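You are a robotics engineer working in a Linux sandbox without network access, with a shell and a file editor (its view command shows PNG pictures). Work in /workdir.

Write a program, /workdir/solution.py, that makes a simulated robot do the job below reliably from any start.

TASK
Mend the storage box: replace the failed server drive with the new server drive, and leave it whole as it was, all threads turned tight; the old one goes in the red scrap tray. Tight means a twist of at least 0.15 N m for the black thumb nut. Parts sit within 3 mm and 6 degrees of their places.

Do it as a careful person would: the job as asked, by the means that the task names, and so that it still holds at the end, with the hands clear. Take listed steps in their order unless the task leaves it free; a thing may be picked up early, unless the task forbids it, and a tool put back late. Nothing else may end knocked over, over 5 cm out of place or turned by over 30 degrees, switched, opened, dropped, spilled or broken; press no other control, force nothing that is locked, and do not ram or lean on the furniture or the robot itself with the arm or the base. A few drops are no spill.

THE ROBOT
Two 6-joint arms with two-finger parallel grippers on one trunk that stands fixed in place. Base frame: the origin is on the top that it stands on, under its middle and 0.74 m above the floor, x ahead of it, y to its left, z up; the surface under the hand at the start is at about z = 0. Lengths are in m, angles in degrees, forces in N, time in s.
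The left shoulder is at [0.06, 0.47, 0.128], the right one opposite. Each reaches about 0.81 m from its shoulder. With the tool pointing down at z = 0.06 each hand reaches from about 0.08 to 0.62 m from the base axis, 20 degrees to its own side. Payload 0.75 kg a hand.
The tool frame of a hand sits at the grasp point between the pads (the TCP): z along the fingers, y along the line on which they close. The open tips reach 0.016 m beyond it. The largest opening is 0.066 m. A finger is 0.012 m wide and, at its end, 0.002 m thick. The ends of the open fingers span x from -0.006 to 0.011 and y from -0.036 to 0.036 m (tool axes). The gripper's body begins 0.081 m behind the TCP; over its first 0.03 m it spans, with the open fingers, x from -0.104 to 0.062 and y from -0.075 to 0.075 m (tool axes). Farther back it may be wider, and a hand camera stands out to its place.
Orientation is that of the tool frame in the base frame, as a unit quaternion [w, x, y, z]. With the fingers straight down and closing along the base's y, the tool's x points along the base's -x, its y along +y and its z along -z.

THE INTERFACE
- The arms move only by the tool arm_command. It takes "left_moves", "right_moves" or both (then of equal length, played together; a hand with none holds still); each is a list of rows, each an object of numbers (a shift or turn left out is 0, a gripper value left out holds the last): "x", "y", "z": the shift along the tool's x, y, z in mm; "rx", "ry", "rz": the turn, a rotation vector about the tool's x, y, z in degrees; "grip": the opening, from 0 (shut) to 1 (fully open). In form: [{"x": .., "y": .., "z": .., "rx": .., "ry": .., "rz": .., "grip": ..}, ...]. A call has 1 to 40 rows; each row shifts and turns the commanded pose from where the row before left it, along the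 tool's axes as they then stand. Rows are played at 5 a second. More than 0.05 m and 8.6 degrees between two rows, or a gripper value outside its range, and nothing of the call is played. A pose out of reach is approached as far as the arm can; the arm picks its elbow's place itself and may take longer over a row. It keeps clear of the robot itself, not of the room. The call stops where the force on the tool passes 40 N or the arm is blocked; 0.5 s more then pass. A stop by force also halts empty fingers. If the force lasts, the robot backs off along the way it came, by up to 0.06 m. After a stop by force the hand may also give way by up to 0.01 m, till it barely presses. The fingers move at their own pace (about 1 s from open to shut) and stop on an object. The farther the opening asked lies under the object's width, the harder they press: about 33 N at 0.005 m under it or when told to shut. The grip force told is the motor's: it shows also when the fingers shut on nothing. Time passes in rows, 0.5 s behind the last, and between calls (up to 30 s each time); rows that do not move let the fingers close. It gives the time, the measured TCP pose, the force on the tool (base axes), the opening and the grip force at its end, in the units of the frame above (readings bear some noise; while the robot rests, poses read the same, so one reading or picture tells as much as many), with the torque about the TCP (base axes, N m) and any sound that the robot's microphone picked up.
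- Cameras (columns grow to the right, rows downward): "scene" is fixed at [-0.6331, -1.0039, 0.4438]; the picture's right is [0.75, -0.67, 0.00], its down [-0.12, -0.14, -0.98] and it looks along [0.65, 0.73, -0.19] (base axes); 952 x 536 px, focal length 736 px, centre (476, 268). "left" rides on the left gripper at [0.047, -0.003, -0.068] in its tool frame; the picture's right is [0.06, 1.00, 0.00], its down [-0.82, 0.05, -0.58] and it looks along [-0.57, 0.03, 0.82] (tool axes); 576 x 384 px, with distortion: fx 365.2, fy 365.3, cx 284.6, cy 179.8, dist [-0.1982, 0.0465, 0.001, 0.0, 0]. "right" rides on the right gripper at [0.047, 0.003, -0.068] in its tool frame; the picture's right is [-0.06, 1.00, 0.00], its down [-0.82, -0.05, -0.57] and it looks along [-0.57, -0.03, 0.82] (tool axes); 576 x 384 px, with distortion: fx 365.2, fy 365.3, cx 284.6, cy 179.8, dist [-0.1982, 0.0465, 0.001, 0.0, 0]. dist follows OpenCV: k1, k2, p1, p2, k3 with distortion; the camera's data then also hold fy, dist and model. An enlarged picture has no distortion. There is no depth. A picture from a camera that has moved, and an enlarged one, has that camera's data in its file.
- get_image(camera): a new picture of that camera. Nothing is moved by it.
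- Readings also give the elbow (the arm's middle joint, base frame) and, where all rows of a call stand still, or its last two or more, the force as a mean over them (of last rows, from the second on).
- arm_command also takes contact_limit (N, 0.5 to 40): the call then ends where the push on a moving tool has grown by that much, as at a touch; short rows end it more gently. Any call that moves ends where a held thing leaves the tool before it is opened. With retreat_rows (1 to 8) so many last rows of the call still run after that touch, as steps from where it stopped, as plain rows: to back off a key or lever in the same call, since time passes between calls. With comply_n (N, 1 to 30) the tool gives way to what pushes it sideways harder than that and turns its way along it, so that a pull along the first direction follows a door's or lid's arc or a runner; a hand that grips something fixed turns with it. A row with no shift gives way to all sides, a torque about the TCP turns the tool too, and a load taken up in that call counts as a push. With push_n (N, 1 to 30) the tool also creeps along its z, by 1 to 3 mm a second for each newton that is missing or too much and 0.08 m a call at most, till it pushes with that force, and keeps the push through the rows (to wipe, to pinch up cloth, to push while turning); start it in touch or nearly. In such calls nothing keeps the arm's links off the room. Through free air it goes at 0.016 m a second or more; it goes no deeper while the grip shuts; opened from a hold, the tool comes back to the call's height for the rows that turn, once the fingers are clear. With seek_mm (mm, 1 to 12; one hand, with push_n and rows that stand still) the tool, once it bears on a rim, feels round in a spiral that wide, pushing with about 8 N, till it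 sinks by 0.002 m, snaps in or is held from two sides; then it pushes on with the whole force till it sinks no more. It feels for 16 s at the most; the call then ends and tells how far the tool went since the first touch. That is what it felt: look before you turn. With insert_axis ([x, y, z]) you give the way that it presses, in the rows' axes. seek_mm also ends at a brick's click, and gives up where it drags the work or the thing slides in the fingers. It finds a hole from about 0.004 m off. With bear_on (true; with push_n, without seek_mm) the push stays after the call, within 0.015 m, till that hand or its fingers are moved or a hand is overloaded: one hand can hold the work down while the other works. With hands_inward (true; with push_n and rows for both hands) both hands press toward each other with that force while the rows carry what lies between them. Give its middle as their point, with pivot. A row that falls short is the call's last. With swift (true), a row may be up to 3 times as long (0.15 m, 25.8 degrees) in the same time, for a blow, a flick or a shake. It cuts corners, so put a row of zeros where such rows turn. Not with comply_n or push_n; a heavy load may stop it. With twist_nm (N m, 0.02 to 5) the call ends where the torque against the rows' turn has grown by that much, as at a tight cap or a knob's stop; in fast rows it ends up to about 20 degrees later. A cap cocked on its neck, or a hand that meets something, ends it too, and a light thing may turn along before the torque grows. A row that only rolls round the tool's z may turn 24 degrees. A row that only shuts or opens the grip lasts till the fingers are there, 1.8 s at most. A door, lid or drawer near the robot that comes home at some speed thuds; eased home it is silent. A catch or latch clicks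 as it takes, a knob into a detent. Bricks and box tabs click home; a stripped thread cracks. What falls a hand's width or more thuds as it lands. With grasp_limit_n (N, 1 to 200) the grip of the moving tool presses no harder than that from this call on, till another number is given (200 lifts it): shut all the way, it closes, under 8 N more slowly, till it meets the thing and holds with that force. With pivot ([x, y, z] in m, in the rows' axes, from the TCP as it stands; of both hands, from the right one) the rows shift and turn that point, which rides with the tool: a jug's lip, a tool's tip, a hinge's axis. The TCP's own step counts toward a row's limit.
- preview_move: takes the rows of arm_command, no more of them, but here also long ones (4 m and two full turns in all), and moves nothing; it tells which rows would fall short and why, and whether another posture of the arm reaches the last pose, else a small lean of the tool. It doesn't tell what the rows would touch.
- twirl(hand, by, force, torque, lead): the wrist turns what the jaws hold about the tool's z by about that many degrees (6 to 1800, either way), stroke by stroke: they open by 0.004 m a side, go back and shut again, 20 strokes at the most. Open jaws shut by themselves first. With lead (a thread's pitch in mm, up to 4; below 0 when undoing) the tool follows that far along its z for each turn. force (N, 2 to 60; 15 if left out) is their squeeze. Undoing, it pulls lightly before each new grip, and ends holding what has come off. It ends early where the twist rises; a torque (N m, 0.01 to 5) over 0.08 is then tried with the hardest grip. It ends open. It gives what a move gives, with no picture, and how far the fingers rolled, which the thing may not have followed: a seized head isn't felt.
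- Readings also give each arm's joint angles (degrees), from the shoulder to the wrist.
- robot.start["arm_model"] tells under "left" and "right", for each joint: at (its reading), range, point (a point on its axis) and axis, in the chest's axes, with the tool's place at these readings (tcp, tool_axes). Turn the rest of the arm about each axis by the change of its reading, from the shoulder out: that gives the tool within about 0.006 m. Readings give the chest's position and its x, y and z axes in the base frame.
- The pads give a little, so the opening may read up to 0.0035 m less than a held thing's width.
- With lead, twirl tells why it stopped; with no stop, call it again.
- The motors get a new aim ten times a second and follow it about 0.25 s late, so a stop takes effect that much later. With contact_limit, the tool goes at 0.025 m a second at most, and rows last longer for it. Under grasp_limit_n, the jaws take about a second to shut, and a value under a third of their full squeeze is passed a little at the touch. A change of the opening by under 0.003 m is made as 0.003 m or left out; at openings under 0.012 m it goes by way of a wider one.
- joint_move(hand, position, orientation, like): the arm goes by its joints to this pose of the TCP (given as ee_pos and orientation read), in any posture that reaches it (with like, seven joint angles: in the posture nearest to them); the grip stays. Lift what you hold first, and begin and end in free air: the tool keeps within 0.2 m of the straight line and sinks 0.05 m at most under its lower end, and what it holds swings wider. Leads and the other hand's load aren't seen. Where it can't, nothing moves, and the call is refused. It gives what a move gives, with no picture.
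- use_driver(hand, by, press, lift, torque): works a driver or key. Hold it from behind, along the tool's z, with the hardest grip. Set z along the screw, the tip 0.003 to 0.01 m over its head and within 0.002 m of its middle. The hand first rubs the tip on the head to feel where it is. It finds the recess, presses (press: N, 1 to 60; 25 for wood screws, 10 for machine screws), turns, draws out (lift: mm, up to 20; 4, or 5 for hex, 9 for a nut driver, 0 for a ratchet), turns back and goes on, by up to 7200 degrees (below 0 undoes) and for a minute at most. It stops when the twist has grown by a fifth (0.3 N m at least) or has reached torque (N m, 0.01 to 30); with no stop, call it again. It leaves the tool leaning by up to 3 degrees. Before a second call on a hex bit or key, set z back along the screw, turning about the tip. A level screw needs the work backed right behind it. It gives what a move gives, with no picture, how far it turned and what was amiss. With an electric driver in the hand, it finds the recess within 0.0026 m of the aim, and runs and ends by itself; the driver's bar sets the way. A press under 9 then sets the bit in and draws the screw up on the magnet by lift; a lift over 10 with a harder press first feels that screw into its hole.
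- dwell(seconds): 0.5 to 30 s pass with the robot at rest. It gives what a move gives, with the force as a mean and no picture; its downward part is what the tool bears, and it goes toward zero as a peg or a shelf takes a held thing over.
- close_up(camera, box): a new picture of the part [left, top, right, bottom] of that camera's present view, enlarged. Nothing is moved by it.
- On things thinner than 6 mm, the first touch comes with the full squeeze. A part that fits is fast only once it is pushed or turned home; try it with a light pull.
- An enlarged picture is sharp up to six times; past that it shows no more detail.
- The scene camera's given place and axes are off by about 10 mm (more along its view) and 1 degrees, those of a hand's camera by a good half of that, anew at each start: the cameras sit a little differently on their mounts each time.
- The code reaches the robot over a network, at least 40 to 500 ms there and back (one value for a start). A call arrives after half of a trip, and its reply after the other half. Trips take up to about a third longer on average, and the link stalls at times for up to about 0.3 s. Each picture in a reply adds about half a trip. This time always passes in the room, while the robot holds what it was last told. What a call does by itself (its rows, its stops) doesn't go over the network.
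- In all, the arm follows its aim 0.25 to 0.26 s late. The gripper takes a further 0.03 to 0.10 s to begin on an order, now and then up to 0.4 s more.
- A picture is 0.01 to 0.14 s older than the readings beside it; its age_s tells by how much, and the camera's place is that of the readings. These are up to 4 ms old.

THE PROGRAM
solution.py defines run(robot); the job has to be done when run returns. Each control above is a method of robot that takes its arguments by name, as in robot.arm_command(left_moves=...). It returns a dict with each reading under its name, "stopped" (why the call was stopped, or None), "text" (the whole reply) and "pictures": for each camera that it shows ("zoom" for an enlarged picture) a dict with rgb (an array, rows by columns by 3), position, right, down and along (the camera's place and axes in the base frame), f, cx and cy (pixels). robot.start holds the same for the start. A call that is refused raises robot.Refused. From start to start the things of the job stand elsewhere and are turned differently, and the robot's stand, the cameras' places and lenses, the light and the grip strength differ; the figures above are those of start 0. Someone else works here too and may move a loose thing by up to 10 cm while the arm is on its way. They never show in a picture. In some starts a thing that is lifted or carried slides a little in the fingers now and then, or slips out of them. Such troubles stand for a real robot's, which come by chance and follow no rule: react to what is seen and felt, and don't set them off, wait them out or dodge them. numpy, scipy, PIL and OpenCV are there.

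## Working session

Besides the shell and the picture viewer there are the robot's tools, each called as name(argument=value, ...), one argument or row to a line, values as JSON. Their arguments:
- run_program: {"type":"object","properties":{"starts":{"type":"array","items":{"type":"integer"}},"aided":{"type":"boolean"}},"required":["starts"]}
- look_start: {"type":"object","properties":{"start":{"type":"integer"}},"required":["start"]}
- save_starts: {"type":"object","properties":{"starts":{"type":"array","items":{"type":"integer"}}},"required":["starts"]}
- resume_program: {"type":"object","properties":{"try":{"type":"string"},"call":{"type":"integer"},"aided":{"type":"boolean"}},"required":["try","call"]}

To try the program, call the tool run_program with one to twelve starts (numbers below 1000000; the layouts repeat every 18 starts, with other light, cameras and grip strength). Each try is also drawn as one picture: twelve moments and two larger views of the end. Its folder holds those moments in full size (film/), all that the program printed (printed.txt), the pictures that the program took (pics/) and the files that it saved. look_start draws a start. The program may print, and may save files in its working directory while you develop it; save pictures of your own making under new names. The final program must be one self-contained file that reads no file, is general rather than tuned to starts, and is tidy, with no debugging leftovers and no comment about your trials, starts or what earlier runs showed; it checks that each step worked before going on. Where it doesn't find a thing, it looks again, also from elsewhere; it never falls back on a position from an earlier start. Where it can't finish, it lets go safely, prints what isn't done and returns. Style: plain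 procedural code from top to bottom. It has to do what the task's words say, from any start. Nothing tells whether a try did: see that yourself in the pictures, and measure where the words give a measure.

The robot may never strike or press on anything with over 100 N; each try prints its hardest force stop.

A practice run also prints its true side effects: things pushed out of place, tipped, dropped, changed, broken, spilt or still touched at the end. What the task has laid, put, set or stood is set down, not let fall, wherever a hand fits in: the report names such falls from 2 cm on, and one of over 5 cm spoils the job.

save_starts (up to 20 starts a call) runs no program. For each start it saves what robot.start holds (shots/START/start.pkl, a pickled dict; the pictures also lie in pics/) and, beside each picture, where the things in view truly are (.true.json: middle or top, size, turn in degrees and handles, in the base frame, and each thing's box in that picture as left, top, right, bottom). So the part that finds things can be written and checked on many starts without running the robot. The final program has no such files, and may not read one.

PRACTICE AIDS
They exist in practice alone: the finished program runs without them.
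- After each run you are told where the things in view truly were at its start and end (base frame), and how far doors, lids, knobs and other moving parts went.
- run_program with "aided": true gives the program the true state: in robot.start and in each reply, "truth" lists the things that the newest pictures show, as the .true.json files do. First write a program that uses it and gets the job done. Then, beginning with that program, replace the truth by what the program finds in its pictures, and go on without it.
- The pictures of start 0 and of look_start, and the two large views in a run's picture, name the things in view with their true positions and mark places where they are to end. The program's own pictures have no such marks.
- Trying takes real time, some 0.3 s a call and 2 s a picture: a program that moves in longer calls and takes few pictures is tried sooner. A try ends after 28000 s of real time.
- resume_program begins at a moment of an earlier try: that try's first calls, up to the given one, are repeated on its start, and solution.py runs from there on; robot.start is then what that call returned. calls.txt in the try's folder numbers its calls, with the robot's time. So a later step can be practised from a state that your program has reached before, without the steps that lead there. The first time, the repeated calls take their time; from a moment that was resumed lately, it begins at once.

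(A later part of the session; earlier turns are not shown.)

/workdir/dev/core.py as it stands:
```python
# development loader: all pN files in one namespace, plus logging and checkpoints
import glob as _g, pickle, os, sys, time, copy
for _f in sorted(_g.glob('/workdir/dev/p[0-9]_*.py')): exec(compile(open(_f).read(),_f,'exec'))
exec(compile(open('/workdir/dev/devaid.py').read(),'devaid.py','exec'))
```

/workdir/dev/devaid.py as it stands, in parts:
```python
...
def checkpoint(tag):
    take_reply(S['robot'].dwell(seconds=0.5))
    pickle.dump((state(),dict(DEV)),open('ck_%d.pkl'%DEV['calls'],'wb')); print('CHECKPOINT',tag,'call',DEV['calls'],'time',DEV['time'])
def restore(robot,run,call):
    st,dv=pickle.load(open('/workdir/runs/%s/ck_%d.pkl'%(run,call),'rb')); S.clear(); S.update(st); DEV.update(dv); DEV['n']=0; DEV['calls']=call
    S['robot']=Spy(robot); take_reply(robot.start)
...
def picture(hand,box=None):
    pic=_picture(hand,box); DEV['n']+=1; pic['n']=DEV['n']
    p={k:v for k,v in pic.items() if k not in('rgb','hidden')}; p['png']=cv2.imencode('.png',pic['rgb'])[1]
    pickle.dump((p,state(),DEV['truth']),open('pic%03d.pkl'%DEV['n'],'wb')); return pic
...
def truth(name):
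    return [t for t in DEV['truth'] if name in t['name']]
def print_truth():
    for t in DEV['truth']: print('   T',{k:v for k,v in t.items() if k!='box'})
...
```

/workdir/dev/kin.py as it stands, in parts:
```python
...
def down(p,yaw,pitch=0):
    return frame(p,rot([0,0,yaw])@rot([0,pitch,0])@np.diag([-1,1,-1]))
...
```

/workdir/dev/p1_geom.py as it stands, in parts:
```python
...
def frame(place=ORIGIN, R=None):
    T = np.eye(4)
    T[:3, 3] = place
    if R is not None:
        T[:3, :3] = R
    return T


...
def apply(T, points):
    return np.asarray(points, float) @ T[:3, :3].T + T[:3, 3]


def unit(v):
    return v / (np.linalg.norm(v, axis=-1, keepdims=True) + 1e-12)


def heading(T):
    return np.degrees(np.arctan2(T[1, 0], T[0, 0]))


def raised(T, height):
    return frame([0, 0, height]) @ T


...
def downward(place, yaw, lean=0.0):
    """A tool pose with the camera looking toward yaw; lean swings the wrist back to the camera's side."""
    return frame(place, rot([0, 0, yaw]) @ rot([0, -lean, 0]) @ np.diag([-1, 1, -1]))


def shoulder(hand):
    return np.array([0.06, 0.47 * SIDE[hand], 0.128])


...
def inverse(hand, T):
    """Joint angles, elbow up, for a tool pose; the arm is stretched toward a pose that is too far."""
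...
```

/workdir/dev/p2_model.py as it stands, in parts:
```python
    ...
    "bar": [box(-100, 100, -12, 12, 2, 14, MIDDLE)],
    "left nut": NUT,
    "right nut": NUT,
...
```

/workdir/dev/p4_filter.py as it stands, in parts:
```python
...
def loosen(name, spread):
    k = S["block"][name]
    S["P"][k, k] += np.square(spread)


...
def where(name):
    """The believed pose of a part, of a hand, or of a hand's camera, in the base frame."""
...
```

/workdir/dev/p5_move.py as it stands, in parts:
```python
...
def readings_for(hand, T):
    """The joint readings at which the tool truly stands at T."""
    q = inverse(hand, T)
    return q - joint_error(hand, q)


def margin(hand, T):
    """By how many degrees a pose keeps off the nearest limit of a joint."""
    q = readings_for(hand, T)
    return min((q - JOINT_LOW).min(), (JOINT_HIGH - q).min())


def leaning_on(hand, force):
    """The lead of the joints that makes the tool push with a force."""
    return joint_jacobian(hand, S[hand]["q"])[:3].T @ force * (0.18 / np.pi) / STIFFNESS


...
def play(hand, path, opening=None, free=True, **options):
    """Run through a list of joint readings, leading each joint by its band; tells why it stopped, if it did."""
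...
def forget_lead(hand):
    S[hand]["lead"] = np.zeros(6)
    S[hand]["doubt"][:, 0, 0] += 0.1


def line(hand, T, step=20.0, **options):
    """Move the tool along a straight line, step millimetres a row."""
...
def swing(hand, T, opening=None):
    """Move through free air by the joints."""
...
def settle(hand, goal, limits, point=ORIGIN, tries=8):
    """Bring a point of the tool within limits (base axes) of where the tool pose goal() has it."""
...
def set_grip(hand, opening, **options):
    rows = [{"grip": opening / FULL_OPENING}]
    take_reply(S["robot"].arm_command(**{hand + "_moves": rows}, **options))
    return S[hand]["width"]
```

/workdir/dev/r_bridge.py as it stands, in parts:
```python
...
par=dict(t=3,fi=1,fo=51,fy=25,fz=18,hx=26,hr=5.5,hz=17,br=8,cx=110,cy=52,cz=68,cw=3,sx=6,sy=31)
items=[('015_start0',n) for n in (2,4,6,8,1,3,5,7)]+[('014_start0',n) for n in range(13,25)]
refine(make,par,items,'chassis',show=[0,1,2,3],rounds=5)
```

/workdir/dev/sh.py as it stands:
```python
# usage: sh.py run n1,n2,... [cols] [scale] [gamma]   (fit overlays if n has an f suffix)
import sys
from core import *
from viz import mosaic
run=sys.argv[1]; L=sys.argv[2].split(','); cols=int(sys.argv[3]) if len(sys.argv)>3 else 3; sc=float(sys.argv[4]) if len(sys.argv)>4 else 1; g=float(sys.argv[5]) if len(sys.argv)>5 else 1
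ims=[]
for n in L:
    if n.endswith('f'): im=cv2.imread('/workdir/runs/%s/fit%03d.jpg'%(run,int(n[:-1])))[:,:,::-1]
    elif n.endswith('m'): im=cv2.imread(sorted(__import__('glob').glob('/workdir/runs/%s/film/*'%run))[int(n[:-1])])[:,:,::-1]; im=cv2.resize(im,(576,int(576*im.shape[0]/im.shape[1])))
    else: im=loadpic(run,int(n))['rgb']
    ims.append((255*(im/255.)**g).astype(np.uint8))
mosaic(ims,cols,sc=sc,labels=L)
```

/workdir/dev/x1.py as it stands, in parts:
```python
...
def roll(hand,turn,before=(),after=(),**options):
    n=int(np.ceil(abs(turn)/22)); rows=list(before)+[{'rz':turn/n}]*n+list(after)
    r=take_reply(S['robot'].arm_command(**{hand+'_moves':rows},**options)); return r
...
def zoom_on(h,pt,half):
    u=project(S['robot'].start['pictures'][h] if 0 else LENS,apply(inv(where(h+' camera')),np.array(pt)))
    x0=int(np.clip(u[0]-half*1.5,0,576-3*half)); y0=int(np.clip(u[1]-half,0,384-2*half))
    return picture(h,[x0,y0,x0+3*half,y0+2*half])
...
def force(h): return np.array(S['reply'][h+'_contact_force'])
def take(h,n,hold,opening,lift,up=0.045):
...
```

```bash
cd /workdir
cat > solution.py <<'E'
import sys; sys.path.insert(0,'/workdir/dev')
from x1 import *
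def wiggle(h,T,F,A):
    out=unit((T[:3,3]-shoulder(h))*[1,1,0]); side=np.cross([0,0,1],out); lean=leaning_on(h,[0,0,-F])
    path=[readings_for(h,T),readings_for(h,T)+lean]
    for k in range(1,33):
        t=k/32; u=A*min(1,k/8)*np.sin(k*np.pi/2); v=A*np.interp(t,[0,.25,.75,1],[0,1,-1,0])
        path.append(readings_for(h,frame((u*out+v*side)/1000)@T)+lean)
    play(h,path,free=False)
def run(robot):
    restore(robot,'014_start0',168)
    h='left'; n='left nut'; s=1
    loosen(n,[3,3,0,0,0,0])
    c=where(n)[:3,3]; T=downward(c+[0,0,0.0195],-10+150); print(inverse(h,T))
    swing(h,raised(T,0.2),0.04)
    take(h,n,inv(where(n))@T,0.04,0.02); line(h,raised(where(h),0.2))
    rod=lambda:apply(where('chassis'),[-0.09,0,0.157])
    def P(z,dx=0,dy=0):
        T=downward(ORIGIN,-63+150); T[:3,3]=rod()+np.array([dx,dy,z])/1000-apply(T@inv(where(h))@where(n),ORIGIN); return T
    def rep(t): print(t,(where(n)[:3,3]-rod())*1000,force(h),S['reply'][h+'_torque'],S[h]['width'],'q5 %.1f'%S[h]['q'][5])
    swing(h,P(40)); line(h,P(12)); p=picture(h); see(p,n); see(p,'chassis',('hood',))
    o='right'; T=aim(o,rod(),95,40,0.26,-0.2); print(margin(o,T),T[:3,3]); swing(o,T); p=picture(o); see(p,'chassis',('hood',)); p=zoom_on(o,rod(),45); see(p,'chassis',('hood',)); see(p,n)
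    checkpoint('nut hover')
    for dx,dy in ((0,0),(1.5,0),(0,2.5),(0,0)):
        print('---',dx,dy)
        line(h,P(4,dx,dy),5,free=False); settle(h,lambda:P(3,dx,dy),[.6,.6,1.5,.5,.5,3],tries=6); rep('hover')
        play(h,[readings_for(h,P(0,dx,dy)),readings_for(h,P(0,dx,dy))+leaning_on(h,[0,0,-3])],free=False); rep('down'); zoom_on(o,rod(),30)
        wiggle(h,P(0,dx,dy),3,2); rep('felt'); zoom_on(o,rod(),30)
    for k in range(2):
        roll(h,150); rep('turned'); zoom_on(o,rod(),30)
    a=where(h); line(h,raised(a,0.004),free=False); rep('pull'); line(h,a,free=False); rep('back')
    print_truth(); checkpoint('nut started')
E
```

```text
(no output)
```

resume_program(
  try="014_start0",
  call=168,
  aided=true,
)

```text
start 0: the program ran to its end; ended at 488 s after 51 calls; force stops 0; side effects: wj nas nut0 is still touched; picture: runs/024_start0/film.png
truly, at the start (base frame, m): storage box chassis middle [0.154, 0.017, 0.079], turned -76.0 degrees; storage box hood middle [0.154, 0.017, 0.125], turned -76.0 degrees; new server drive middle [0.158, -0.245, 0.054], turned -90.0 degrees; black thumb nut middle [0.132, 0.105, 0.158], turned -76.0 degrees; black thumb nut middle [0.176, -0.07, 0.158], turned -76.0 degrees; red scrap tray middle [0.193, 0.245, 0.018], turned -90.0 degrees; leaflet middle [0.457, -0.28, 0.133], turned -93.0 degrees
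truly, at the end (base frame, m): storage box chassis middle [0.154, 0.018, 0.079], turned -76.0 degrees; fan bridge middle [0.153, 0.019, 0.139], turned -76.0 degrees; storage box hood middle [0.153, 0.019, 0.125], turned -76.0 degrees; new server drive middle [0.158, -0.245, 0.054], turned -90.0 degrees; black thumb nut middle [0.132, 0.106, 0.163], turned 36.0 degrees; red scrap tray middle [0.193, 0.245, 0.018], turned -90.0 degrees; leaflet middle [0.457, -0.28, 0.133], turned -93.0 degrees
19 0.62 2.69] [ 0.2 -0.8 -1.1] [-0.08, -0.1, 0.05] 0.0212 q5 163.4
down [ 0.47 -0.05 -0.99] [-0.5  0.8 -0.7] [-0.06, -0.06, 0.05] 0.0212 q5 163.5
felt [ 0.55 -0.03 -0.99] [ 0.3 -1.1  0.5] [-0.1, 0.0, -0.04] 0.0212 q5 163.7
--- 1.5 0
hover [1.22 0.55 3.52] [ 0.2 -2.4  1. ] [0.01, 0.04, -0.04] 0.0212 q5 163.5
down [ 0.34  0.58 -1.11] [-2.3  2.1 -1.9] [-0.15, 0.07, -0.01] 0.0212 q5 163.3
felt [ 0.78  0.4  -1.11] [ 0.9 -1.1  3.1] [0.04, 0.0, -0.05] 0.0212 q5 163.2
--- 0 2.5
hover [-0.48  2.18  3.5 ] [ 0.2 -2.8  0.1] [0.07, 0.04, 0.03] 0.0212 q5 163.6
down [ 0.29  0.87 -0.35] [ 1.  -4.1  3.7] [-0.09, 0.07, -0.01] 0.0212 q5 163.3
felt [ 0.2   0.93 -0.33] [ 1.1 -2.9  0.9] [-0.09, -0.08, -0.06] 0.0212 q5 163.4
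--- 0 0
hover [-0.48  0.27  2.  ] [ 0.2 -2.3  0. ] [0.04, 0.03, 0.03] 0.0212 q5 163.5
down [ 0.36 -0.18 -0.45] [ 0.3 -1.9  2.6] [-0.04, -0.04, 0.02] 0.0212 q5 163.5
felt [ 0.1  -0.03 -0.47] [0.6 0.3 1.8] [-0.16, 0.04, -0.03] 0.0212 q5 163.7
turned [-1.    0.28 -1.16] [-0.9  1.8 -0.9] [-0.27, -0.16, 0.07] 0.0212 q5 14.0
turned [-0.02  0.86 -1.67] [0.9 0.1 1.2] [-0.33, 0.15, 0.09] 0.0212 q5 -135.6
pull [-0.04  0.84 -1.66] [ 0.7 -3.9 -9.2] [-0.32, 0.14, -0.01] 0.0212 q5 -136.2
back [-0.07  0.85 -1.68] [-0.6 -2.7  2.7] [0.11, 0.01, 0.02] 0.0212 q5 -136.2
   T {'name': 'storage box chassis', 'centre': [0.154, 0.018, 0.079], 'size': [0.22, 0.104, 0.157], 'yaw': -76.0, 'tilt': 0, 'foot_top_z': [0.0, 0.157]}
   T {'name': 'fan bridge', 'centre': [0.153, 0.019, 0.139], 'size': [0.2, 0.052, 0.018], 'yaw': -76.0, 'tilt': 0, 'foot_top_z': [0.13, 0.148]}
   T {'name': 'storage box hood', 'centre': [0.153, 0.019, 0.125], 'size': [0.22, 0.104, 0.112], 'yaw': -76.0, 'tilt': 0, 'foot_top_z': [0.069, 0.181]}
   T {'name': 'new server drive', 'centre': [0.158, -0.245, 0.054], 'size': [0.015, 0.07, 0.1], 'yaw': -90.0, 'tilt': 0, 'foot_top_z': [0.004, 0.104]}
   T {'name': 'black thumb nut', 'centre': [0.132, 0.106, 0.163], 'size': [0.024, 0.024, 0.015], 'yaw': 36.0, 'tilt': 0, 'foot_top_z': [0.155, 0.17]}
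   T {'name': 'black thumb nut', 'centre': [0.256, -0.38, 0.008], 'size': [0.024, 0.024, 0.015], 'yaw': -64.0, 'tilt': 0, 'foot_top_z': [0.0, 0.015]}
   T {'name': 'red scrap tray', 'centre': [0.193, 0.245, 0.018], 'size': [0.14, 0.17, 0.035], 'yaw': -90.0, 'tilt': 0, 'foot_top_z': [0.0, 0.035]}
   T {'name': 'leaflet', 'centre': [0.457, -0.28, 0.133], 'size': [0.42, 0.193, 0.265], 'yaw': -93.0, 'tilt': 0, 'foot_top_z': [0.0, 0.265]}
CHECKPOINT nut started call 219 time 487.6
```

```bash
cd /workdir; cat runs/024_start0/printed.txt | cut -c1-200 | grep -v "  T "; grep "thumb" runs/024_start0/printed.txt; cd dev; python sh.py 024_start0 3f,5f,6f,7f,8,9,10,11,12,13,14,17 4 0.8 0.7
```

```text
[  9.46   4.49 128.11  -0.    47.4  149.46]
take left nut 23.235540485007647 23.235540485007647
   pic 1 left left nut score 0.76 n 68 [ 0.79 -1.6  -0.63  0.02  0.04 -0.  ] 
   pic 2 left left nut score 0.66 n 89 [ 0.14  0.08 -0.24 -0.02  0.04  0.01] 
width 0.0212 [-0.11 -0.08  0.19 -0.01  0.06  0.04]
   pic 3 left left nut score 0.52 n 37 [-0.26 -0.41  0.2  -0.02 -0.08  0.  ] REJECTED
 lift 0.010 [ 1.1   0.04 -0.12  0.02  0.04  0.02] [-0.5  0.3 -1. ] 0.0212
 lift 0.020 [ 1.07 -0.2   2.17 -0.08 -0.28  0.14] [-1.6  0.8  0.8] 0.0212
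   pic 4 left left nut score 0.42 n 30 [-0.53 -0.14 -0.24 -0.13 -0.16  0.01] REJECTED
   pic 5 left left nut score 0.47 n 34 [-0.72 -0.15 -0.34 -0.14 -0.26  0.01] REJECTED
   pic 5 left chassis score 1.00 n 60 [-0.66  0.11 -0.15 -0.    0.12 -0.06] 
28.921376921403166 [ 0.15 -0.05  0.25]
   pic 6 right chassis score 0.89 n 195 [ 0.38  0.23  0.2   0.22 -0.08 -0.02] 
   pic 7 right chassis score 0.81 n 253 [ 0.42 -0.73  0.57  0.07 -0.33 -0.32] 
   pic 7 right left nut score 0.37 n 71 [-0.39 -0.18 -0.44  0.03 -0.11  0.02] REJECTED
CHECKPOINT nut hover call 188 time 424.1
--- 0 0
hover [0.19 0.62 2.69] [ 0.2 -0.8 -1.1] [-0.08, -0.1, 0.05] 0.0212 q5 163.4
down [ 0.47 -0.05 -0.99] [-0.5  0.8 -0.7] [-0.06, -0.06, 0.05] 0.0212 q5 163.5
felt [ 0.55 -0.03 -0.99] [ 0.3 -1.1  0.5] [-0.1, 0.0, -0.04] 0.0212 q5 163.7
--- 1.5 0
hover [1.22 0.55 3.52] [ 0.2 -2.4  1. ] [0.01, 0.04, -0.04] 0.0212 q5 163.5
down [ 0.34  0.58 -1.11] [-2.3  2.1 -1.9] [-0.15, 0.07, -0.01] 0.0212 q5 163.3
felt [ 0.78  0.4  -1.11] [ 0.9 -1.1  3.1] [0.04, 0.0, -0.05] 0.0212 q5 163.2
--- 0 2.5
hover [-0.48  2.18  3.5 ] [ 0.2 -2.8  0.1] [0.07, 0.04, 0.03] 0.0212 q5 163.6
down [ 0.29  0.87 -0.35] [ 1.  -4.1  3.7] [-0.09, 0.07, -0.01] 0.0212 q5 163.3
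felt [ 0.2   0.93 -0.33] [ 1.1 -2.9  0.9] [-0.09, -0.08, -0.06] 0.0212 q5 163.4
--- 0 0
hover [-0.48  0.27  2.  ] [ 0.2 -2.3  0. ] [0.04, 0.03, 0.03] 0.0212 q5 163.5
down [ 0.36 -0.18 -0.45] [ 0.3 -1.9  2.6] [-0.04, -0.04, 0.02] 0.0212 q5 163.5
felt [ 0.1  -0.03 -0.47] [0.6 0.3 1.8] [-0.16, 0.04, -0.03] 0.0212 q5 163.7
turned [-1.    0.28 -1.16] [-0.9  1.8 -0.9] [-0.27, -0.16, 0.07] 0.0212 q5 14.0
turned [-0.02  0.86 -1.67] [0.9 0.1 1.2] [-0.33, 0.15, 0.09] 0.0212 q5 -135.6
pull [-0.04  0.84 -1.66] [ 0.7 -3.9 -9.2] [-0.32, 0.14, -0.01] 0.0212 q5 -136.2
back [-0.07  0.85 -1.68] [-0.6 -2.7  2.7] [0.11, 0.01, 0.02] 0.0212 q5 -136.2
CHECKPOINT nut started call 219 time 487.6
   T {'name': 'black thumb nut', 'centre': [0.132, 0.106, 0.163], 'size': [0.024, 0.024, 0.015], 'yaw': 36.0, 'tilt': 0, 'foot_top_z': [0.155, 0.17]}
   T {'name': 'black thumb nut', 'centre': [0.256, -0.38, 0.008], 'size': [0.024, 0.024, 0.015], 'yaw': -64.0, 'tilt': 0, 'foot_top_z': [0.0, 0.015]}
```

View /workdir/pics/a.png

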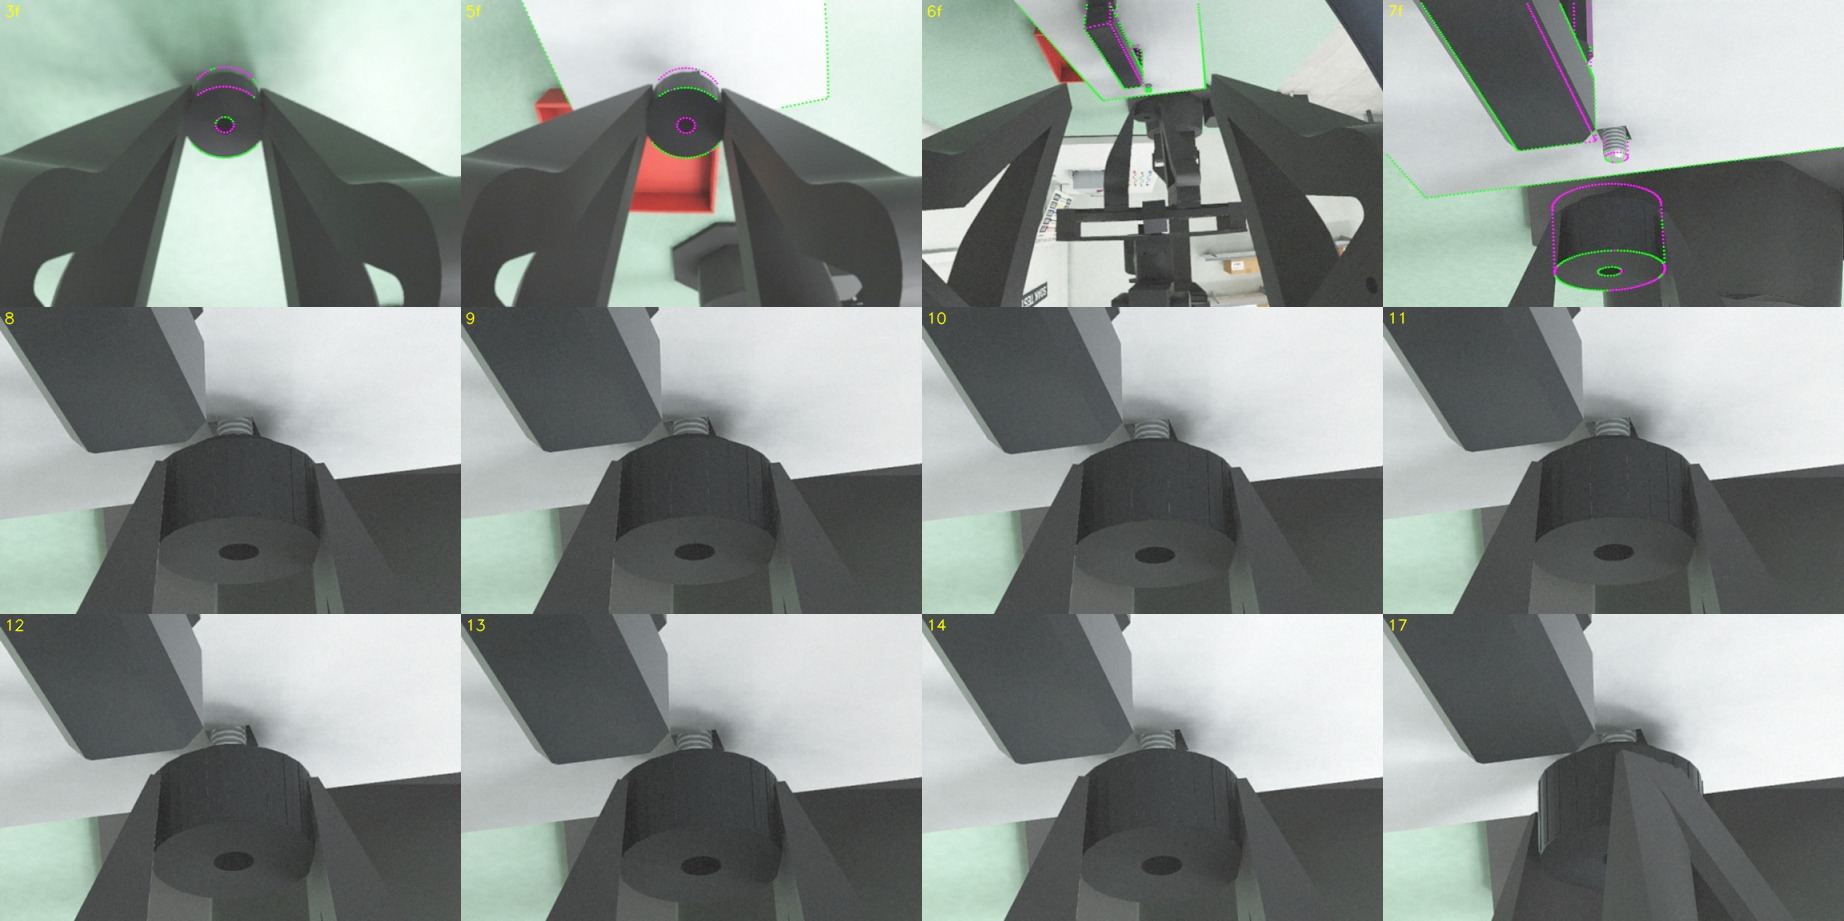

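```bash
cd /workdir
cat > solution.py <<'E'
import sys; sys.path.insert(0,'/workdir/dev')
from x1 import *
def run(robot):
    restore(robot,'024_start0',219)
    h='left'; n='left nut'; s=1
    def rep(t): print(t,'z %.2f'%(where(h)[2,3]*1000),force(h),S['reply'][h+'_torque'],S[h]['width'],'q5 %.1f'%S[h]['q'][5])
    def nut(): picture('right'); print('   nut',[(t['centre'],t['yaw']) for t in truth('thumb') if t['centre'][2]>0.1],[(t['centre'],t['yaw']) for t in truth('chassis')])
    c=where(h)[:3,3].copy(); c[:2]=apply(where('chassis'),[-0.09,0,0.157])[:2]; z=0
    for k in range(9):
        roll(h,(S[h]['q'][5]*s-150),before=[{'grip':0.55}])
        G=lambda:downward(c+[0,0,z],heading(where(h))+180)
        settle(h,G,[.8,.8,1,.6,.6,5])
        set_grip(h,0); rep('gripped')
        if k<5: roll(h,300); rep(k); nut(); z-=0.00067; continue
        if k==5: checkpoint('nut nearly')
        hard=0
        for i in range(25):
            roll(h,12,after=[{},{}]); rep('  %d %d'%(k,i)); 
            if S['reply'][h+'_torque'][2]>0.22: hard+=1; nut()
            if hard>7: break
        z-=0.00067; nut()
        if hard: break
E
```

```text
(no output)
```

resume_program(
  try="024_start0",
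  call=219,
  aided=true,
)

```text
start 0: the program ran to its end; ended at 633 s after 93 calls; force stops 0; side effects: wj nas nut0 is still touched; picture: runs/025_start0/film.png
truly, at the start (base frame, m): storage box chassis middle [0.154, 0.017, 0.079], turned -76.0 degrees; storage box hood middle [0.154, 0.017, 0.125], turned -76.0 degrees; new server drive middle [0.158, -0.245, 0.054], turned -90.0 degrees; black thumb nut middle [0.132, 0.105, 0.158], turned -76.0 degrees; black thumb nut middle [0.176, -0.07, 0.158], turned -76.0 degrees; red scrap tray middle [0.193, 0.245, 0.018], turned -90.0 degrees; leaflet middle [0.457, -0.28, 0.133], turned -93.0 degrees
truly, at the end (base frame, m): storage box chassis middle [0.154, 0.018, 0.079], turned -76.0 degrees; storage box hood middle [0.153, 0.018, 0.125], turned -76.0 degrees; new server drive middle [0.158, -0.245, 0.054], turned -90.0 degrees; black thumb nut middle [0.132, 0.106, 0.158], turned 126.0 degrees; scrap tray top [0.193, 0.245, 0.004], turned -90.0 degrees; red scrap tray middle [0.193, 0.245, 0.018], turned -90.0 degrees; leaflet middle [0.457, -0.28, 0.133], turned -93.0 degrees
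 22 z 173.07 [-1.3  0.3 -0.8] [-0.15, 0.1, 0.1] 0.0227 q5 -124.6
  5 23 z 173.07 [-0.5  2.2  0.4] [-0.01, -0.12, 0.06] 0.0227 q5 -136.7
  5 24 z 172.97 [-0.6 -1.3 -0.7] [0.2, -0.04, 0.08] 0.0227 q5 -148.5
   nut [([0.132, 0.106, 0.159], 39.0)] [([0.154, 0.018, 0.079], -76.0)]
gripped z 171.88 [ 0.2 -0.9  0.3] [0.09, -0.23, -0.08] 0.0223 q5 149.9
  6 0 z 171.87 [ 0.5 -3.2  0.1] [-0.01, -0.25, 0.05] 0.0223 q5 138.2
  6 1 z 171.88 [-1.   1.   0.2] [-0.21, -0.07, 0.07] 0.0223 q5 126.4
  6 2 z 171.88 [-2.3 -0.5  0.4] [-0.09, -0.29, 0.09] 0.0223 q5 114.2
  6 3 z 171.78 [0.5 1.5 0.1] [-0.13, -0.25, 0.04] 0.0222 q5 102.5
  6 4 z 171.78 [-0.3 -2.7  1.9] [0.26, 0.11, 0.11] 0.0219 q5 90.6
  6 5 z 171.77 [-0.6  1.9 -0.1] [-0.02, -0.12, 0.1] 0.0219 q5 78.2
  6 6 z 171.66 [-0.2 -2.3  2. ] [0.34, 0.02, 0.09] 0.0219 q5 66.9
  6 7 z 171.67 [-0.1 -0.4 -0.2] [-0.08, 0.06, 0.09] 0.0219 q5 54.5
  6 8 z 171.67 [-0.9  1.2  0.1] [-0.09, 0.12, 0.11] 0.0218 q5 42.7
  6 9 z 171.68 [-0.3  1.2 -0.2] [-0.06, 0.15, 0.11] 0.0218 q5 30.7
  6 10 z 171.66 [-0.6  5.2  0.1] [-0.16, -0.12, 0.14] 0.0218 q5 18.3
  6 11 z 171.47 [-0.6  1.3  0.7] [0.11, -0.15, 0.12] 0.0218 q5 6.8
  6 12 z 171.48 [-1.3  2.9  0. ] [-0.06, -0.18, 0.11] 0.0218 q5 -5.4
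  6 13 z 171.48 [-1.4  3.8 -0.7] [-0.16, -0.05, 0.11] 0.0218 q5 -17.6
  6 14 z 171.57 [-2.   2.8  0.2] [-0.16, -0.07, 0.07] 0.0217 q5 -29.5
  6 15 z 171.57 [-0.4  1.9 -1.2] [-0.14, -0.22, 0.1] 0.0213 q5 -41.6
  6 16 z 171.65 [-1.5  2.4 -0.2] [-0.08, -0.3, 0.12] 0.0213 q5 -53.8
  6 17 z 171.66 [-1.9 -0.4  1.4] [0.04, -0.15, 0.16] 0.0212 q5 -65.4
  6 18 z 171.66 [-1.7  2.4  0.4] [-0.16, -0.12, 0.12] 0.0212 q5 -77.6
  6 19 z 171.56 [-0.9 -2.8  2.6] [0.13, 0.02, 0.18] 0.0212 q5 -89.6
  6 20 z 171.57 [-0.5 -1.1  0.1] [0.11, -0.01, 0.24] 0.0212 q5 -101.0
   nut [([0.132, 0.106, 0.158], 161.0)] [([0.154, 0.018, 0.079], -76.0)]
  6 21 z 171.55 [-1.6 -0.6  0.1] [0.12, -0.11, 0.23] 0.0213 q5 -113.4
   nut [([0.132, 0.106, 0.158], 150.0)] [([0.154, 0.018, 0.079], -76.0)]
  6 22 z 171.57 [-0.9 -1.8 -0.6] [0.05, -0.11, 0.39] 0.0213 q5 -124.9
   nut [([0.132, 0.106, 0.158], 140.0)] [([0.154, 0.018, 0.079], -76.0)]
  6 23 z 171.48 [-0.7  1.1  0.1] [-0.07, -0.06, 0.32] 0.0215 q5 -137.2
   nut [([0.132, 0.106, 0.158], 129.0)] [([0.154, 0.018, 0.079], -76.0)]
  6 24 z 171.41 [ 0.7 -3.5 -1.1] [0.08, -0.14, 0.33] 0.0222 q5 -149.3
   nut [([0.132, 0.106, 0.158], 126.0)] [([0.154, 0.018, 0.079], -76.0)]
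   nut [([0.132, 0.106, 0.158], 126.0)] [([0.154, 0.018, 0.079], -76.0)]
```

```bash
cd /workdir; cat runs/025_start0/printed.txt | cut -c1-200 | grep -v "  T "
```

```text
gripped z 175.52 [ 0.6 -4.8  2.4] [0.11, 0.0, 0.02] 0.0226 q5 149.7
0 z 174.91 [-0.3 -4.3 -0.3] [0.09, 0.17, 0.04] 0.0226 q5 -149.2
   nut [([0.132, 0.106, 0.162], 98.0)] [([0.154, 0.018, 0.079], -76.0)]
gripped z 175.11 [-0.3  2.2  0.5] [-0.03, -0.05, 0.02] 0.0213 q5 148.7
1 z 174.71 [ 0.9 -4.   2.5] [0.13, 0.02, 0.06] 0.0213 q5 -150.9
   nut [([0.132, 0.106, 0.161], 157.0)] [([0.154, 0.018, 0.079], -76.0)]
gripped z 174.39 [ 0.7 -4.1  1.1] [0.0, -0.08, -0.01] 0.0224 q5 152.1
2 z 173.98 [ 1.  -2.3 -0.6] [0.15, -0.17, 0.09] 0.0223 q5 -146.9
   nut [([0.132, 0.106, 0.161], -143.0)] [([0.154, 0.018, 0.079], -76.0)]
gripped z 174.29 [-1.9  1.6  0.7] [-0.08, -0.21, -0.03] 0.0224 q5 149.8
3 z 173.72 [-0.9  1.2 -0.1] [0.05, -0.15, 0.06] 0.0223 q5 -149.6
   nut [([0.132, 0.106, 0.16], -82.0)] [([0.154, 0.018, 0.079], -76.0)]
gripped z 173.17 [ 0.5  0.5 -0.2] [0.16, 0.2, -0.06] 0.0213 q5 149.8
4 z 172.68 [-1.2  1.5 -0.5] [-0.03, -0.2, 0.05] 0.0212 q5 -149.2
   nut [([0.132, 0.106, 0.159], -21.0)] [([0.154, 0.018, 0.079], -76.0)]
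gripped z 173.38 [ 0.2 -1.8  0.1] [0.09, 0.05, -0.05] 0.0227 q5 150.6
CHECKPOINT nut nearly call 252 time 554.7
  5 0 z 173.47 [-0.4 -1.7 -0.8] [0.0, -0.11, 0.12] 0.0227 q5 139.6
  5 1 z 173.47 [ 0.6 -0.7 -0.3] [0.02, -0.09, 0.08] 0.0227 q5 127.6
  5 2 z 173.46 [-0.5 -1.9  0.2] [-0.09, -0.03, 0.08] 0.0227 q5 115.2
  5 3 z 173.45 [ 0.4 -1.3  0. ] [-0.17, 0.02, 0.07] 0.0227 q5 103.6
  5 4 z 173.36 [-0.6  1.7  0.1] [-0.33, -0.14, 0.1] 0.0227 q5 90.9
  5 5 z 173.36 [-0.5  0.5 -1.2] [-0.18, 0.04, 0.08] 0.0227 q5 79.5
  5 6 z 173.35 [-0.2  0.5  0. ] [-0.15, 0.07, 0.07] 0.0227 q5 67.1
  5 7 z 173.26 [-1.5  1.2  1.2] [-0.12, 0.16, 0.09] 0.0227 q5 55.2
  5 8 z 173.28 [-0.2  0.1  1.6] [-0.03, 0.22, 0.03] 0.0227 q5 43.3
  5 9 z 173.28 [-1.9 -0.7  0.6] [0.25, -0.07, 0.05] 0.0227 q5 31.1
  5 10 z 173.28 [-1.6  2.2 -0.4] [0.03, -0.1, 0.1] 0.0227 q5 19.4
  5 11 z 173.18 [-1.  -0.6  0.4] [0.2, -0.11, 0.1] 0.0227 q5 7.5
  5 12 z 173.18 [-0.5  2.5  0.1] [-0.06, -0.26, 0.05] 0.0227 q5 -4.7
  5 13 z 173.15 [-0.4  1.4  0.4] [-0.12, -0.23, 0.06] 0.0227 q5 -17.0
  5 14 z 173.16 [-1.2  2.7  0.5] [-0.25, -0.22, 0.07] 0.0227 q5 -29.0
  5 15 z 173.16 [-1.2  3.1  0.6] [-0.13, -0.31, 0.07] 0.0227 q5 -41.1
  5 16 z 173.17 [-0.6  0.5  0.2] [-0.11, -0.11, 0.11] 0.0227 q5 -52.6
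  5 17 z 173.17 [-1.9  3.1  0.8] [-0.26, -0.23, 0.1] 0.0227 q5 -64.8
  5 18 z 173.17 [-0.6  1.  -0.2] [-0.12, -0.05, 0.07] 0.0227 q5 -76.6
  5 19 z 173.17 [-1.1  1.7  1. ] [-0.32, -0.18, 0.08] 0.0227 q5 -88.9
  5 20 z 173.07 [ 0.3 -0.9 -0.7] [-0.1, 0.11, 0.09] 0.0227 q5 -100.9
  5 21 z 173.07 [ 0.2 -0.2 -1. ] [0.07, -0.13, 0.1] 0.0227 q5 -112.7
  5 22 z 173.07 [-1.3  0.3 -0.8] [-0.15, 0.1, 0.1] 0.0227 q5 -124.6
  5 23 z 173.07 [-0.5  2.2  0.4] [-0.01, -0.12, 0.06] 0.0227 q5 -136.7
  5 24 z 172.97 [-0.6 -1.3 -0.7] [0.2, -0.04, 0.08] 0.0227 q5 -148.5
   nut [([0.132, 0.106, 0.159], 39.0)] [([0.154, 0.018, 0.079], -76.0)]
gripped z 171.88 [ 0.2 -0.9  0.3] [0.09, -0.23, -0.08] 0.0223 q5 149.9
  6 0 z 171.87 [ 0.5 -3.2  0.1] [-0.01, -0.25, 0.05] 0.0223 q5 138.2
  6 1 z 171.88 [-1.   1.   0.2] [-0.21, -0.07, 0.07] 0.0223 q5 126.4
  6 2 z 171.88 [-2.3 -0.5  0.4] [-0.09, -0.29, 0.09] 0.0223 q5 114.2
  6 3 z 171.78 [0.5 1.5 0.1] [-0.13, -0.25, 0.04] 0.0222 q5 102.5
  6 4 z 171.78 [-0.3 -2.7  1.9] [0.26, 0.11, 0.11] 0.0219 q5 90.6
  6 5 z 171.77 [-0.6  1.9 -0.1] [-0.02, -0.12, 0.1] 0.0219 q5 78.2
  6 6 z 171.66 [-0.2 -2.3  2. ] [0.34, 0.02, 0.09] 0.0219 q5 66.9
  6 7 z 171.67 [-0.1 -0.4 -0.2] [-0.08, 0.06, 0.09] 0.0219 q5 54.5
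  6 8 z 171.67 [-0.9  1.2  0.1] [-0.09, 0.12, 0.11] 0.0218 q5 42.7
  6 9 z 171.68 [-0.3  1.2 -0.2] [-0.06, 0.15, 0.11] 0.0218 q5 30.7
  6 10 z 171.66 [-0.6  5.2  0.1] [-0.16, -0.12, 0.14] 0.0218 q5 18.3
  6 11 z 171.47 [-0.6  1.3  0.7] [0.11, -0.15, 0.12] 0.0218 q5 6.8
  6 12 z 171.48 [-1.3  2.9  0. ] [-0.06, -0.18, 0.11] 0.0218 q5 -5.4
  6 13 z 171.48 [-1.4  3.8 -0.7] [-0.16, -0.05, 0.11] 0.0218 q5 -17.6
  6 14 z 171.57 [-2.   2.8  0.2] [-0.16, -0.07, 0.07] 0.0217 q5 -29.5
  6 15 z 171.57 [-0.4  1.9 -1.2] [-0.14, -0.22, 0.1] 0.0213 q5 -41.6
  6 16 z 171.65 [-1.5  2.4 -0.2] [-0.08, -0.3, 0.12] 0.0213 q5 -53.8
  6 17 z 171.66 [-1.9 -0.4  1.4] [0.04, -0.15, 0.16] 0.0212 q5 -65.4
  6 18 z 171.66 [-1.7  2.4  0.4] [-0.16, -0.12, 0.12] 0.0212 q5 -77.6
  6 19 z 171.56 [-0.9 -2.8  2.6] [0.13, 0.02, 0.18] 0.0212 q5 -89.6
  6 20 z 171.57 [-0.5 -1.1  0.1] [0.11, -0.01, 0.24] 0.0212 q5 -101.0
   nut [([0.132, 0.106, 0.158], 161.0)] [([0.154, 0.018, 0.079], -76.0)]
  6 21 z 171.55 [-1.6 -0.6  0.1] [0.12, -0.11, 0.23] 0.0213 q5 -113.4
   nut [([0.132, 0.106, 0.158], 150.0)] [([0.154, 0.018, 0.079], -76.0)]
  6 22 z 171.57 [-0.9 -1.8 -0.6] [0.05, -0.11, 0.39] 0.0213 q5 -124.9
   nut [([0.132, 0.106, 0.158], 140.0)] [([0.154, 0.018, 0.079], -76.0)]
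  6 23 z 171.48 [-0.7  1.1  0.1] [-0.07, -0.06, 0.32] 0.0215 q5 -137.2
   nut [([0.132, 0.106, 0.158], 129.0)] [([0.154, 0.018, 0.079], -76.0)]
  6 24 z 171.41 [ 0.7 -3.5 -1.1] [0.08, -0.14, 0.33] 0.0222 q5 -149.3
   nut [([0.132, 0.106, 0.158], 126.0)] [([0.154, 0.018, 0.079], -76.0)]
   nut [([0.132, 0.106, 0.158], 126.0)] [([0.154, 0.018, 0.079], -76.0)]
```

```bash
cd /workdir
cat > solution.py <<'E'
import sys; sys.path.insert(0,'/workdir/dev')
from x1 import *
def run(robot):
    restore(robot,'025_start0',252)
    h='left'; n='left nut'; s=1
    def rep(t): print(t,'z %.2f'%(where(h)[2,3]*1000),force(h),S['reply'][h+'_torque'],S[h]['width'],'q5 %.1f'%S[h]['q'][5],S['reply'][h+'_finger_force'])
    def nut(): picture('right'); print('   nut',[(t['centre'],t['yaw']) for t in truth('thumb') if t['centre'][2]>0.1],[(t['centre'],t['yaw']) for t in truth('chassis')])
    c=where(h)[:3,3].copy(); c[:2]=apply(where('chassis'),[-0.09,0,0.157])[:2]; z=0
    for k in range(5):
        if k:
            roll(h,(S[h]['q'][5]*s-150),before=[{'grip':0.55}]); z=-0.0012
            G=lambda:downward(c+[0,0,z],heading(where(h))+180)
            settle(h,G,[.8,.8,1,.6,.6,5])
            set_grip(h,0); rep('gripped')
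        if k<3:
            r=roll(h,300,twist_nm=0.15); rep(k); nut()
            if r['stopped']: forget_lead(h)
        else:
            for i in range(5): roll(h,60); rep(k); nut()
E
```

```text
(no output)
```

resume_program(
  try="025_start0",
  call=252,
  aided=true,
)

```text
start 0: the program ran to its end; ended at 614 s after 44 calls; force stops 1, the hardest at 40 N; side effects: wj nas nut0 is still touched; picture: runs/026_start0/film.png
truly, at the start (base frame, m): storage box chassis middle [0.154, 0.017, 0.079], turned -76.0 degrees; storage box hood middle [0.154, 0.017, 0.125], turned -76.0 degrees; new server drive middle [0.158, -0.245, 0.054], turned -90.0 degrees; black thumb nut middle [0.132, 0.105, 0.158], turned -76.0 degrees; black thumb nut middle [0.176, -0.07, 0.158], turned -76.0 degrees; red scrap tray middle [0.193, 0.245, 0.018], turned -90.0 degrees; leaflet middle [0.457, -0.28, 0.133], turned -93.0 degrees
truly, at the end (base frame, m): storage box chassis middle [0.167, 0.001, 0.079], turned -80.0 degrees; storage box hood middle [0.167, 0.001, 0.125], turned -80.0 degrees; new server drive middle [0.158, -0.245, 0.054], turned -90.0 degrees; black thumb nut middle [0.152, 0.09, 0.158], turned 85.0 degrees; scrap tray top [0.193, 0.245, 0.004], turned -90.0 degrees; red scrap tray middle [0.193, 0.245, 0.018], turned -90.0 degrees; leaflet middle [0.457, -0.28, 0.133], turned -93.0 degrees
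, 0.106, 0.158], -178.0)] [([0.154, 0.018, 0.079], -76.0)]
gripped z 171.98 [ 0.9 -2.   3.2] [0.17, -0.15, 0.0] 0.0215 q5 151.0 33.0
3 z 171.99 [-1.3 -0.5  1.9] [-0.13, -0.12, 0.57] 0.0215 q5 92.9 33.3
   nut [([0.132, 0.106, 0.158], 132.0)] [([0.154, 0.018, 0.079], -76.0)]
3 z 171.78 [-4.2  9.6  5.9] [-0.17, 0.06, 0.81] 0.0206 q5 33.2 32.8
   nut [([0.132, 0.106, 0.158], 114.0)] [([0.154, 0.018, 0.079], -76.0)]
3 z 172.27 [ 1.  13.   6.1] [0.29, 0.17, 0.06] 0.0124 q5 -28.1 32.4
   nut [([0.132, 0.104, 0.158], 88.0)] [([0.154, 0.017, 0.079], -76.0)]
   [273 arm_command] stopped in row 3 (left hand): the held thing left the tool; the commanded pose is now the measured one
3 z 172.59 [-0.3 -1.  -0.4] [-0.07, 0.0, -0.06] 0.0 q5 -80.2 24.5
   nut [([0.131, 0.104, 0.158], 89.0)] [([0.153, 0.017, 0.079], -75.0)]
3 z 172.57 [ 1.2 -1.8  0.9] [0.05, -0.02, 0.04] 0.0 q5 -139.6 24.7
   nut [([0.131, 0.104, 0.158], 89.0)] [([0.153, 0.017, 0.079], -75.0)]
   [281 arm_command] stops so far: 1, the hardest at 40 N | stopped in row 3 (left hand): the force on the tool passed its limit at 40 N (the readings are from after the stop); the commanded pose is now the measured one
   [282 arm_command] stops so far: 1, the hardest at 40 N
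   [283 arm_command] stops so far: 1, the hardest at 40 N
   [284 arm_command] stops so far: 1, the hardest at 40 N
   [285 arm_command] stops so far: 1, the hardest at 40 N
   [286 arm_command] stops so far: 1, the hardest at 40 N
gripped z 175.11 [-6.3 15.6 10.3] [-0.03, 0.01, -0.05] 0.0 q5 148.5 25.3
   [287 arm_command] stops so far: 1, the hardest at 40 N
4 z 173.90 [-4.6 12.9 10. ] [-0.1, 0.0, 0.1] 0.0 q5 88.7 25.5
   nut [([0.152, 0.09, 0.158], 85.0)] [([0.167, 0.001, 0.079], -80.0)]
   [289 arm_command] stops so far: 1, the hardest at 40 N
4 z 173.59 [-3.1 13.1 11.5] [0.24, 0.12, 0.07] 0.0 q5 28.9 26.3
   nut [([0.152, 0.09, 0.158], 85.0)] [([0.167, 0.001, 0.079], -80.0)]
   [291 arm_command] stops so far: 1, the hardest at 40 N
4 z 173.21 [-0.3 12.4  9.4] [0.19, 0.1, 0.05] 0.0 q5 -31.0 25.9
   nut [([0.152, 0.09, 0.158], 85.0)] [([0.167, 0.001, 0.079], -80.0)]
   [293 arm_command] stops so far: 1, the hardest at 40 N
4 z 172.86 [2.3 8.8 8.3] [0.23, 0.17, 0.07] 0.0 q5 -90.8 26.0
   nut [([0.152, 0.09, 0.158], 85.0)] [([0.167, 0.001, 0.079], -80.0)]
   [295 arm_command] stops so far: 1, the hardest at 40 N
4 z 172.61 [4.1 1.7 4.2] [0.06, 0.03, 0.11] 0.0 q5 -150.8 25.7
   nut [([0.152, 0.09, 0.158], 85.0)] [([0.167, 0.001, 0.079], -80.0)]
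```

```bash
cd /workdir; cat runs/026_start0/printed.txt | cut -c1-260 | head -16
```

```text
0 z 172.88 [-0.1  1.7 -0.1] [-0.05, -0.12, 0.03] 0.0227 q5 -148.5 32.7
   nut [([0.132, 0.106, 0.159], 38.0)] [([0.154, 0.018, 0.079], -76.0)]
gripped z 172.69 [-0.2 -0.3 -0.4] [0.02, 0.06, 0.02] 0.0223 q5 150.5 33.1
   [259 arm_command] stopped in row 11 (left hand): the torque grew by the amount asked; the commanded pose is now the measured one
1 z 172.27 [ 1.4 -0.7 -0.7] [-0.02, 0.25, -0.16] 0.0212 q5 -68.2 32.9
   nut [([0.132, 0.106, 0.158], -168.0)] [([0.154, 0.018, 0.079], -76.0)]
gripped z 172.06 [ 0.3 -2.  -0.5] [-0.03, -0.14, -0.04] 0.0217 q5 150.0 33.3
   [263 arm_command] stopped in row 2 (left hand): the torque grew by the amount asked; the commanded pose is now the measured one
2 z 172.07 [-0.1  0.   0.2] [-0.08, 0.05, -0.26] 0.0213 q5 143.1 32.6
   nut [([0.132, 0.106, 0.158], -178.0)] [([0.154, 0.018, 0.079], -76.0)]
gripped z 171.98 [ 0.9 -2.   3.2] [0.17, -0.15, 0.0] 0.0215 q5 151.0 33.0
3 z 171.99 [-1.3 -0.5  1.9] [-0.13, -0.12, 0.57] 0.0215 q5 92.9 33.3
   nut [([0.132, 0.106, 0.158], 132.0)] [([0.154, 0.018, 0.079], -76.0)]
3 z 171.78 [-4.2  9.6  5.9] [-0.17, 0.06, 0.81] 0.0206 q5 33.2 32.8
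   nut [([0.132, 0.106, 0.158], 114.0)] [([0.154, 0.018, 0.079], -76.0)]
3 z 172.27 [ 1.  13.   6.1] [0.29, 0.17, 0.06] 0.0124 q5 -28.1 32.4
```

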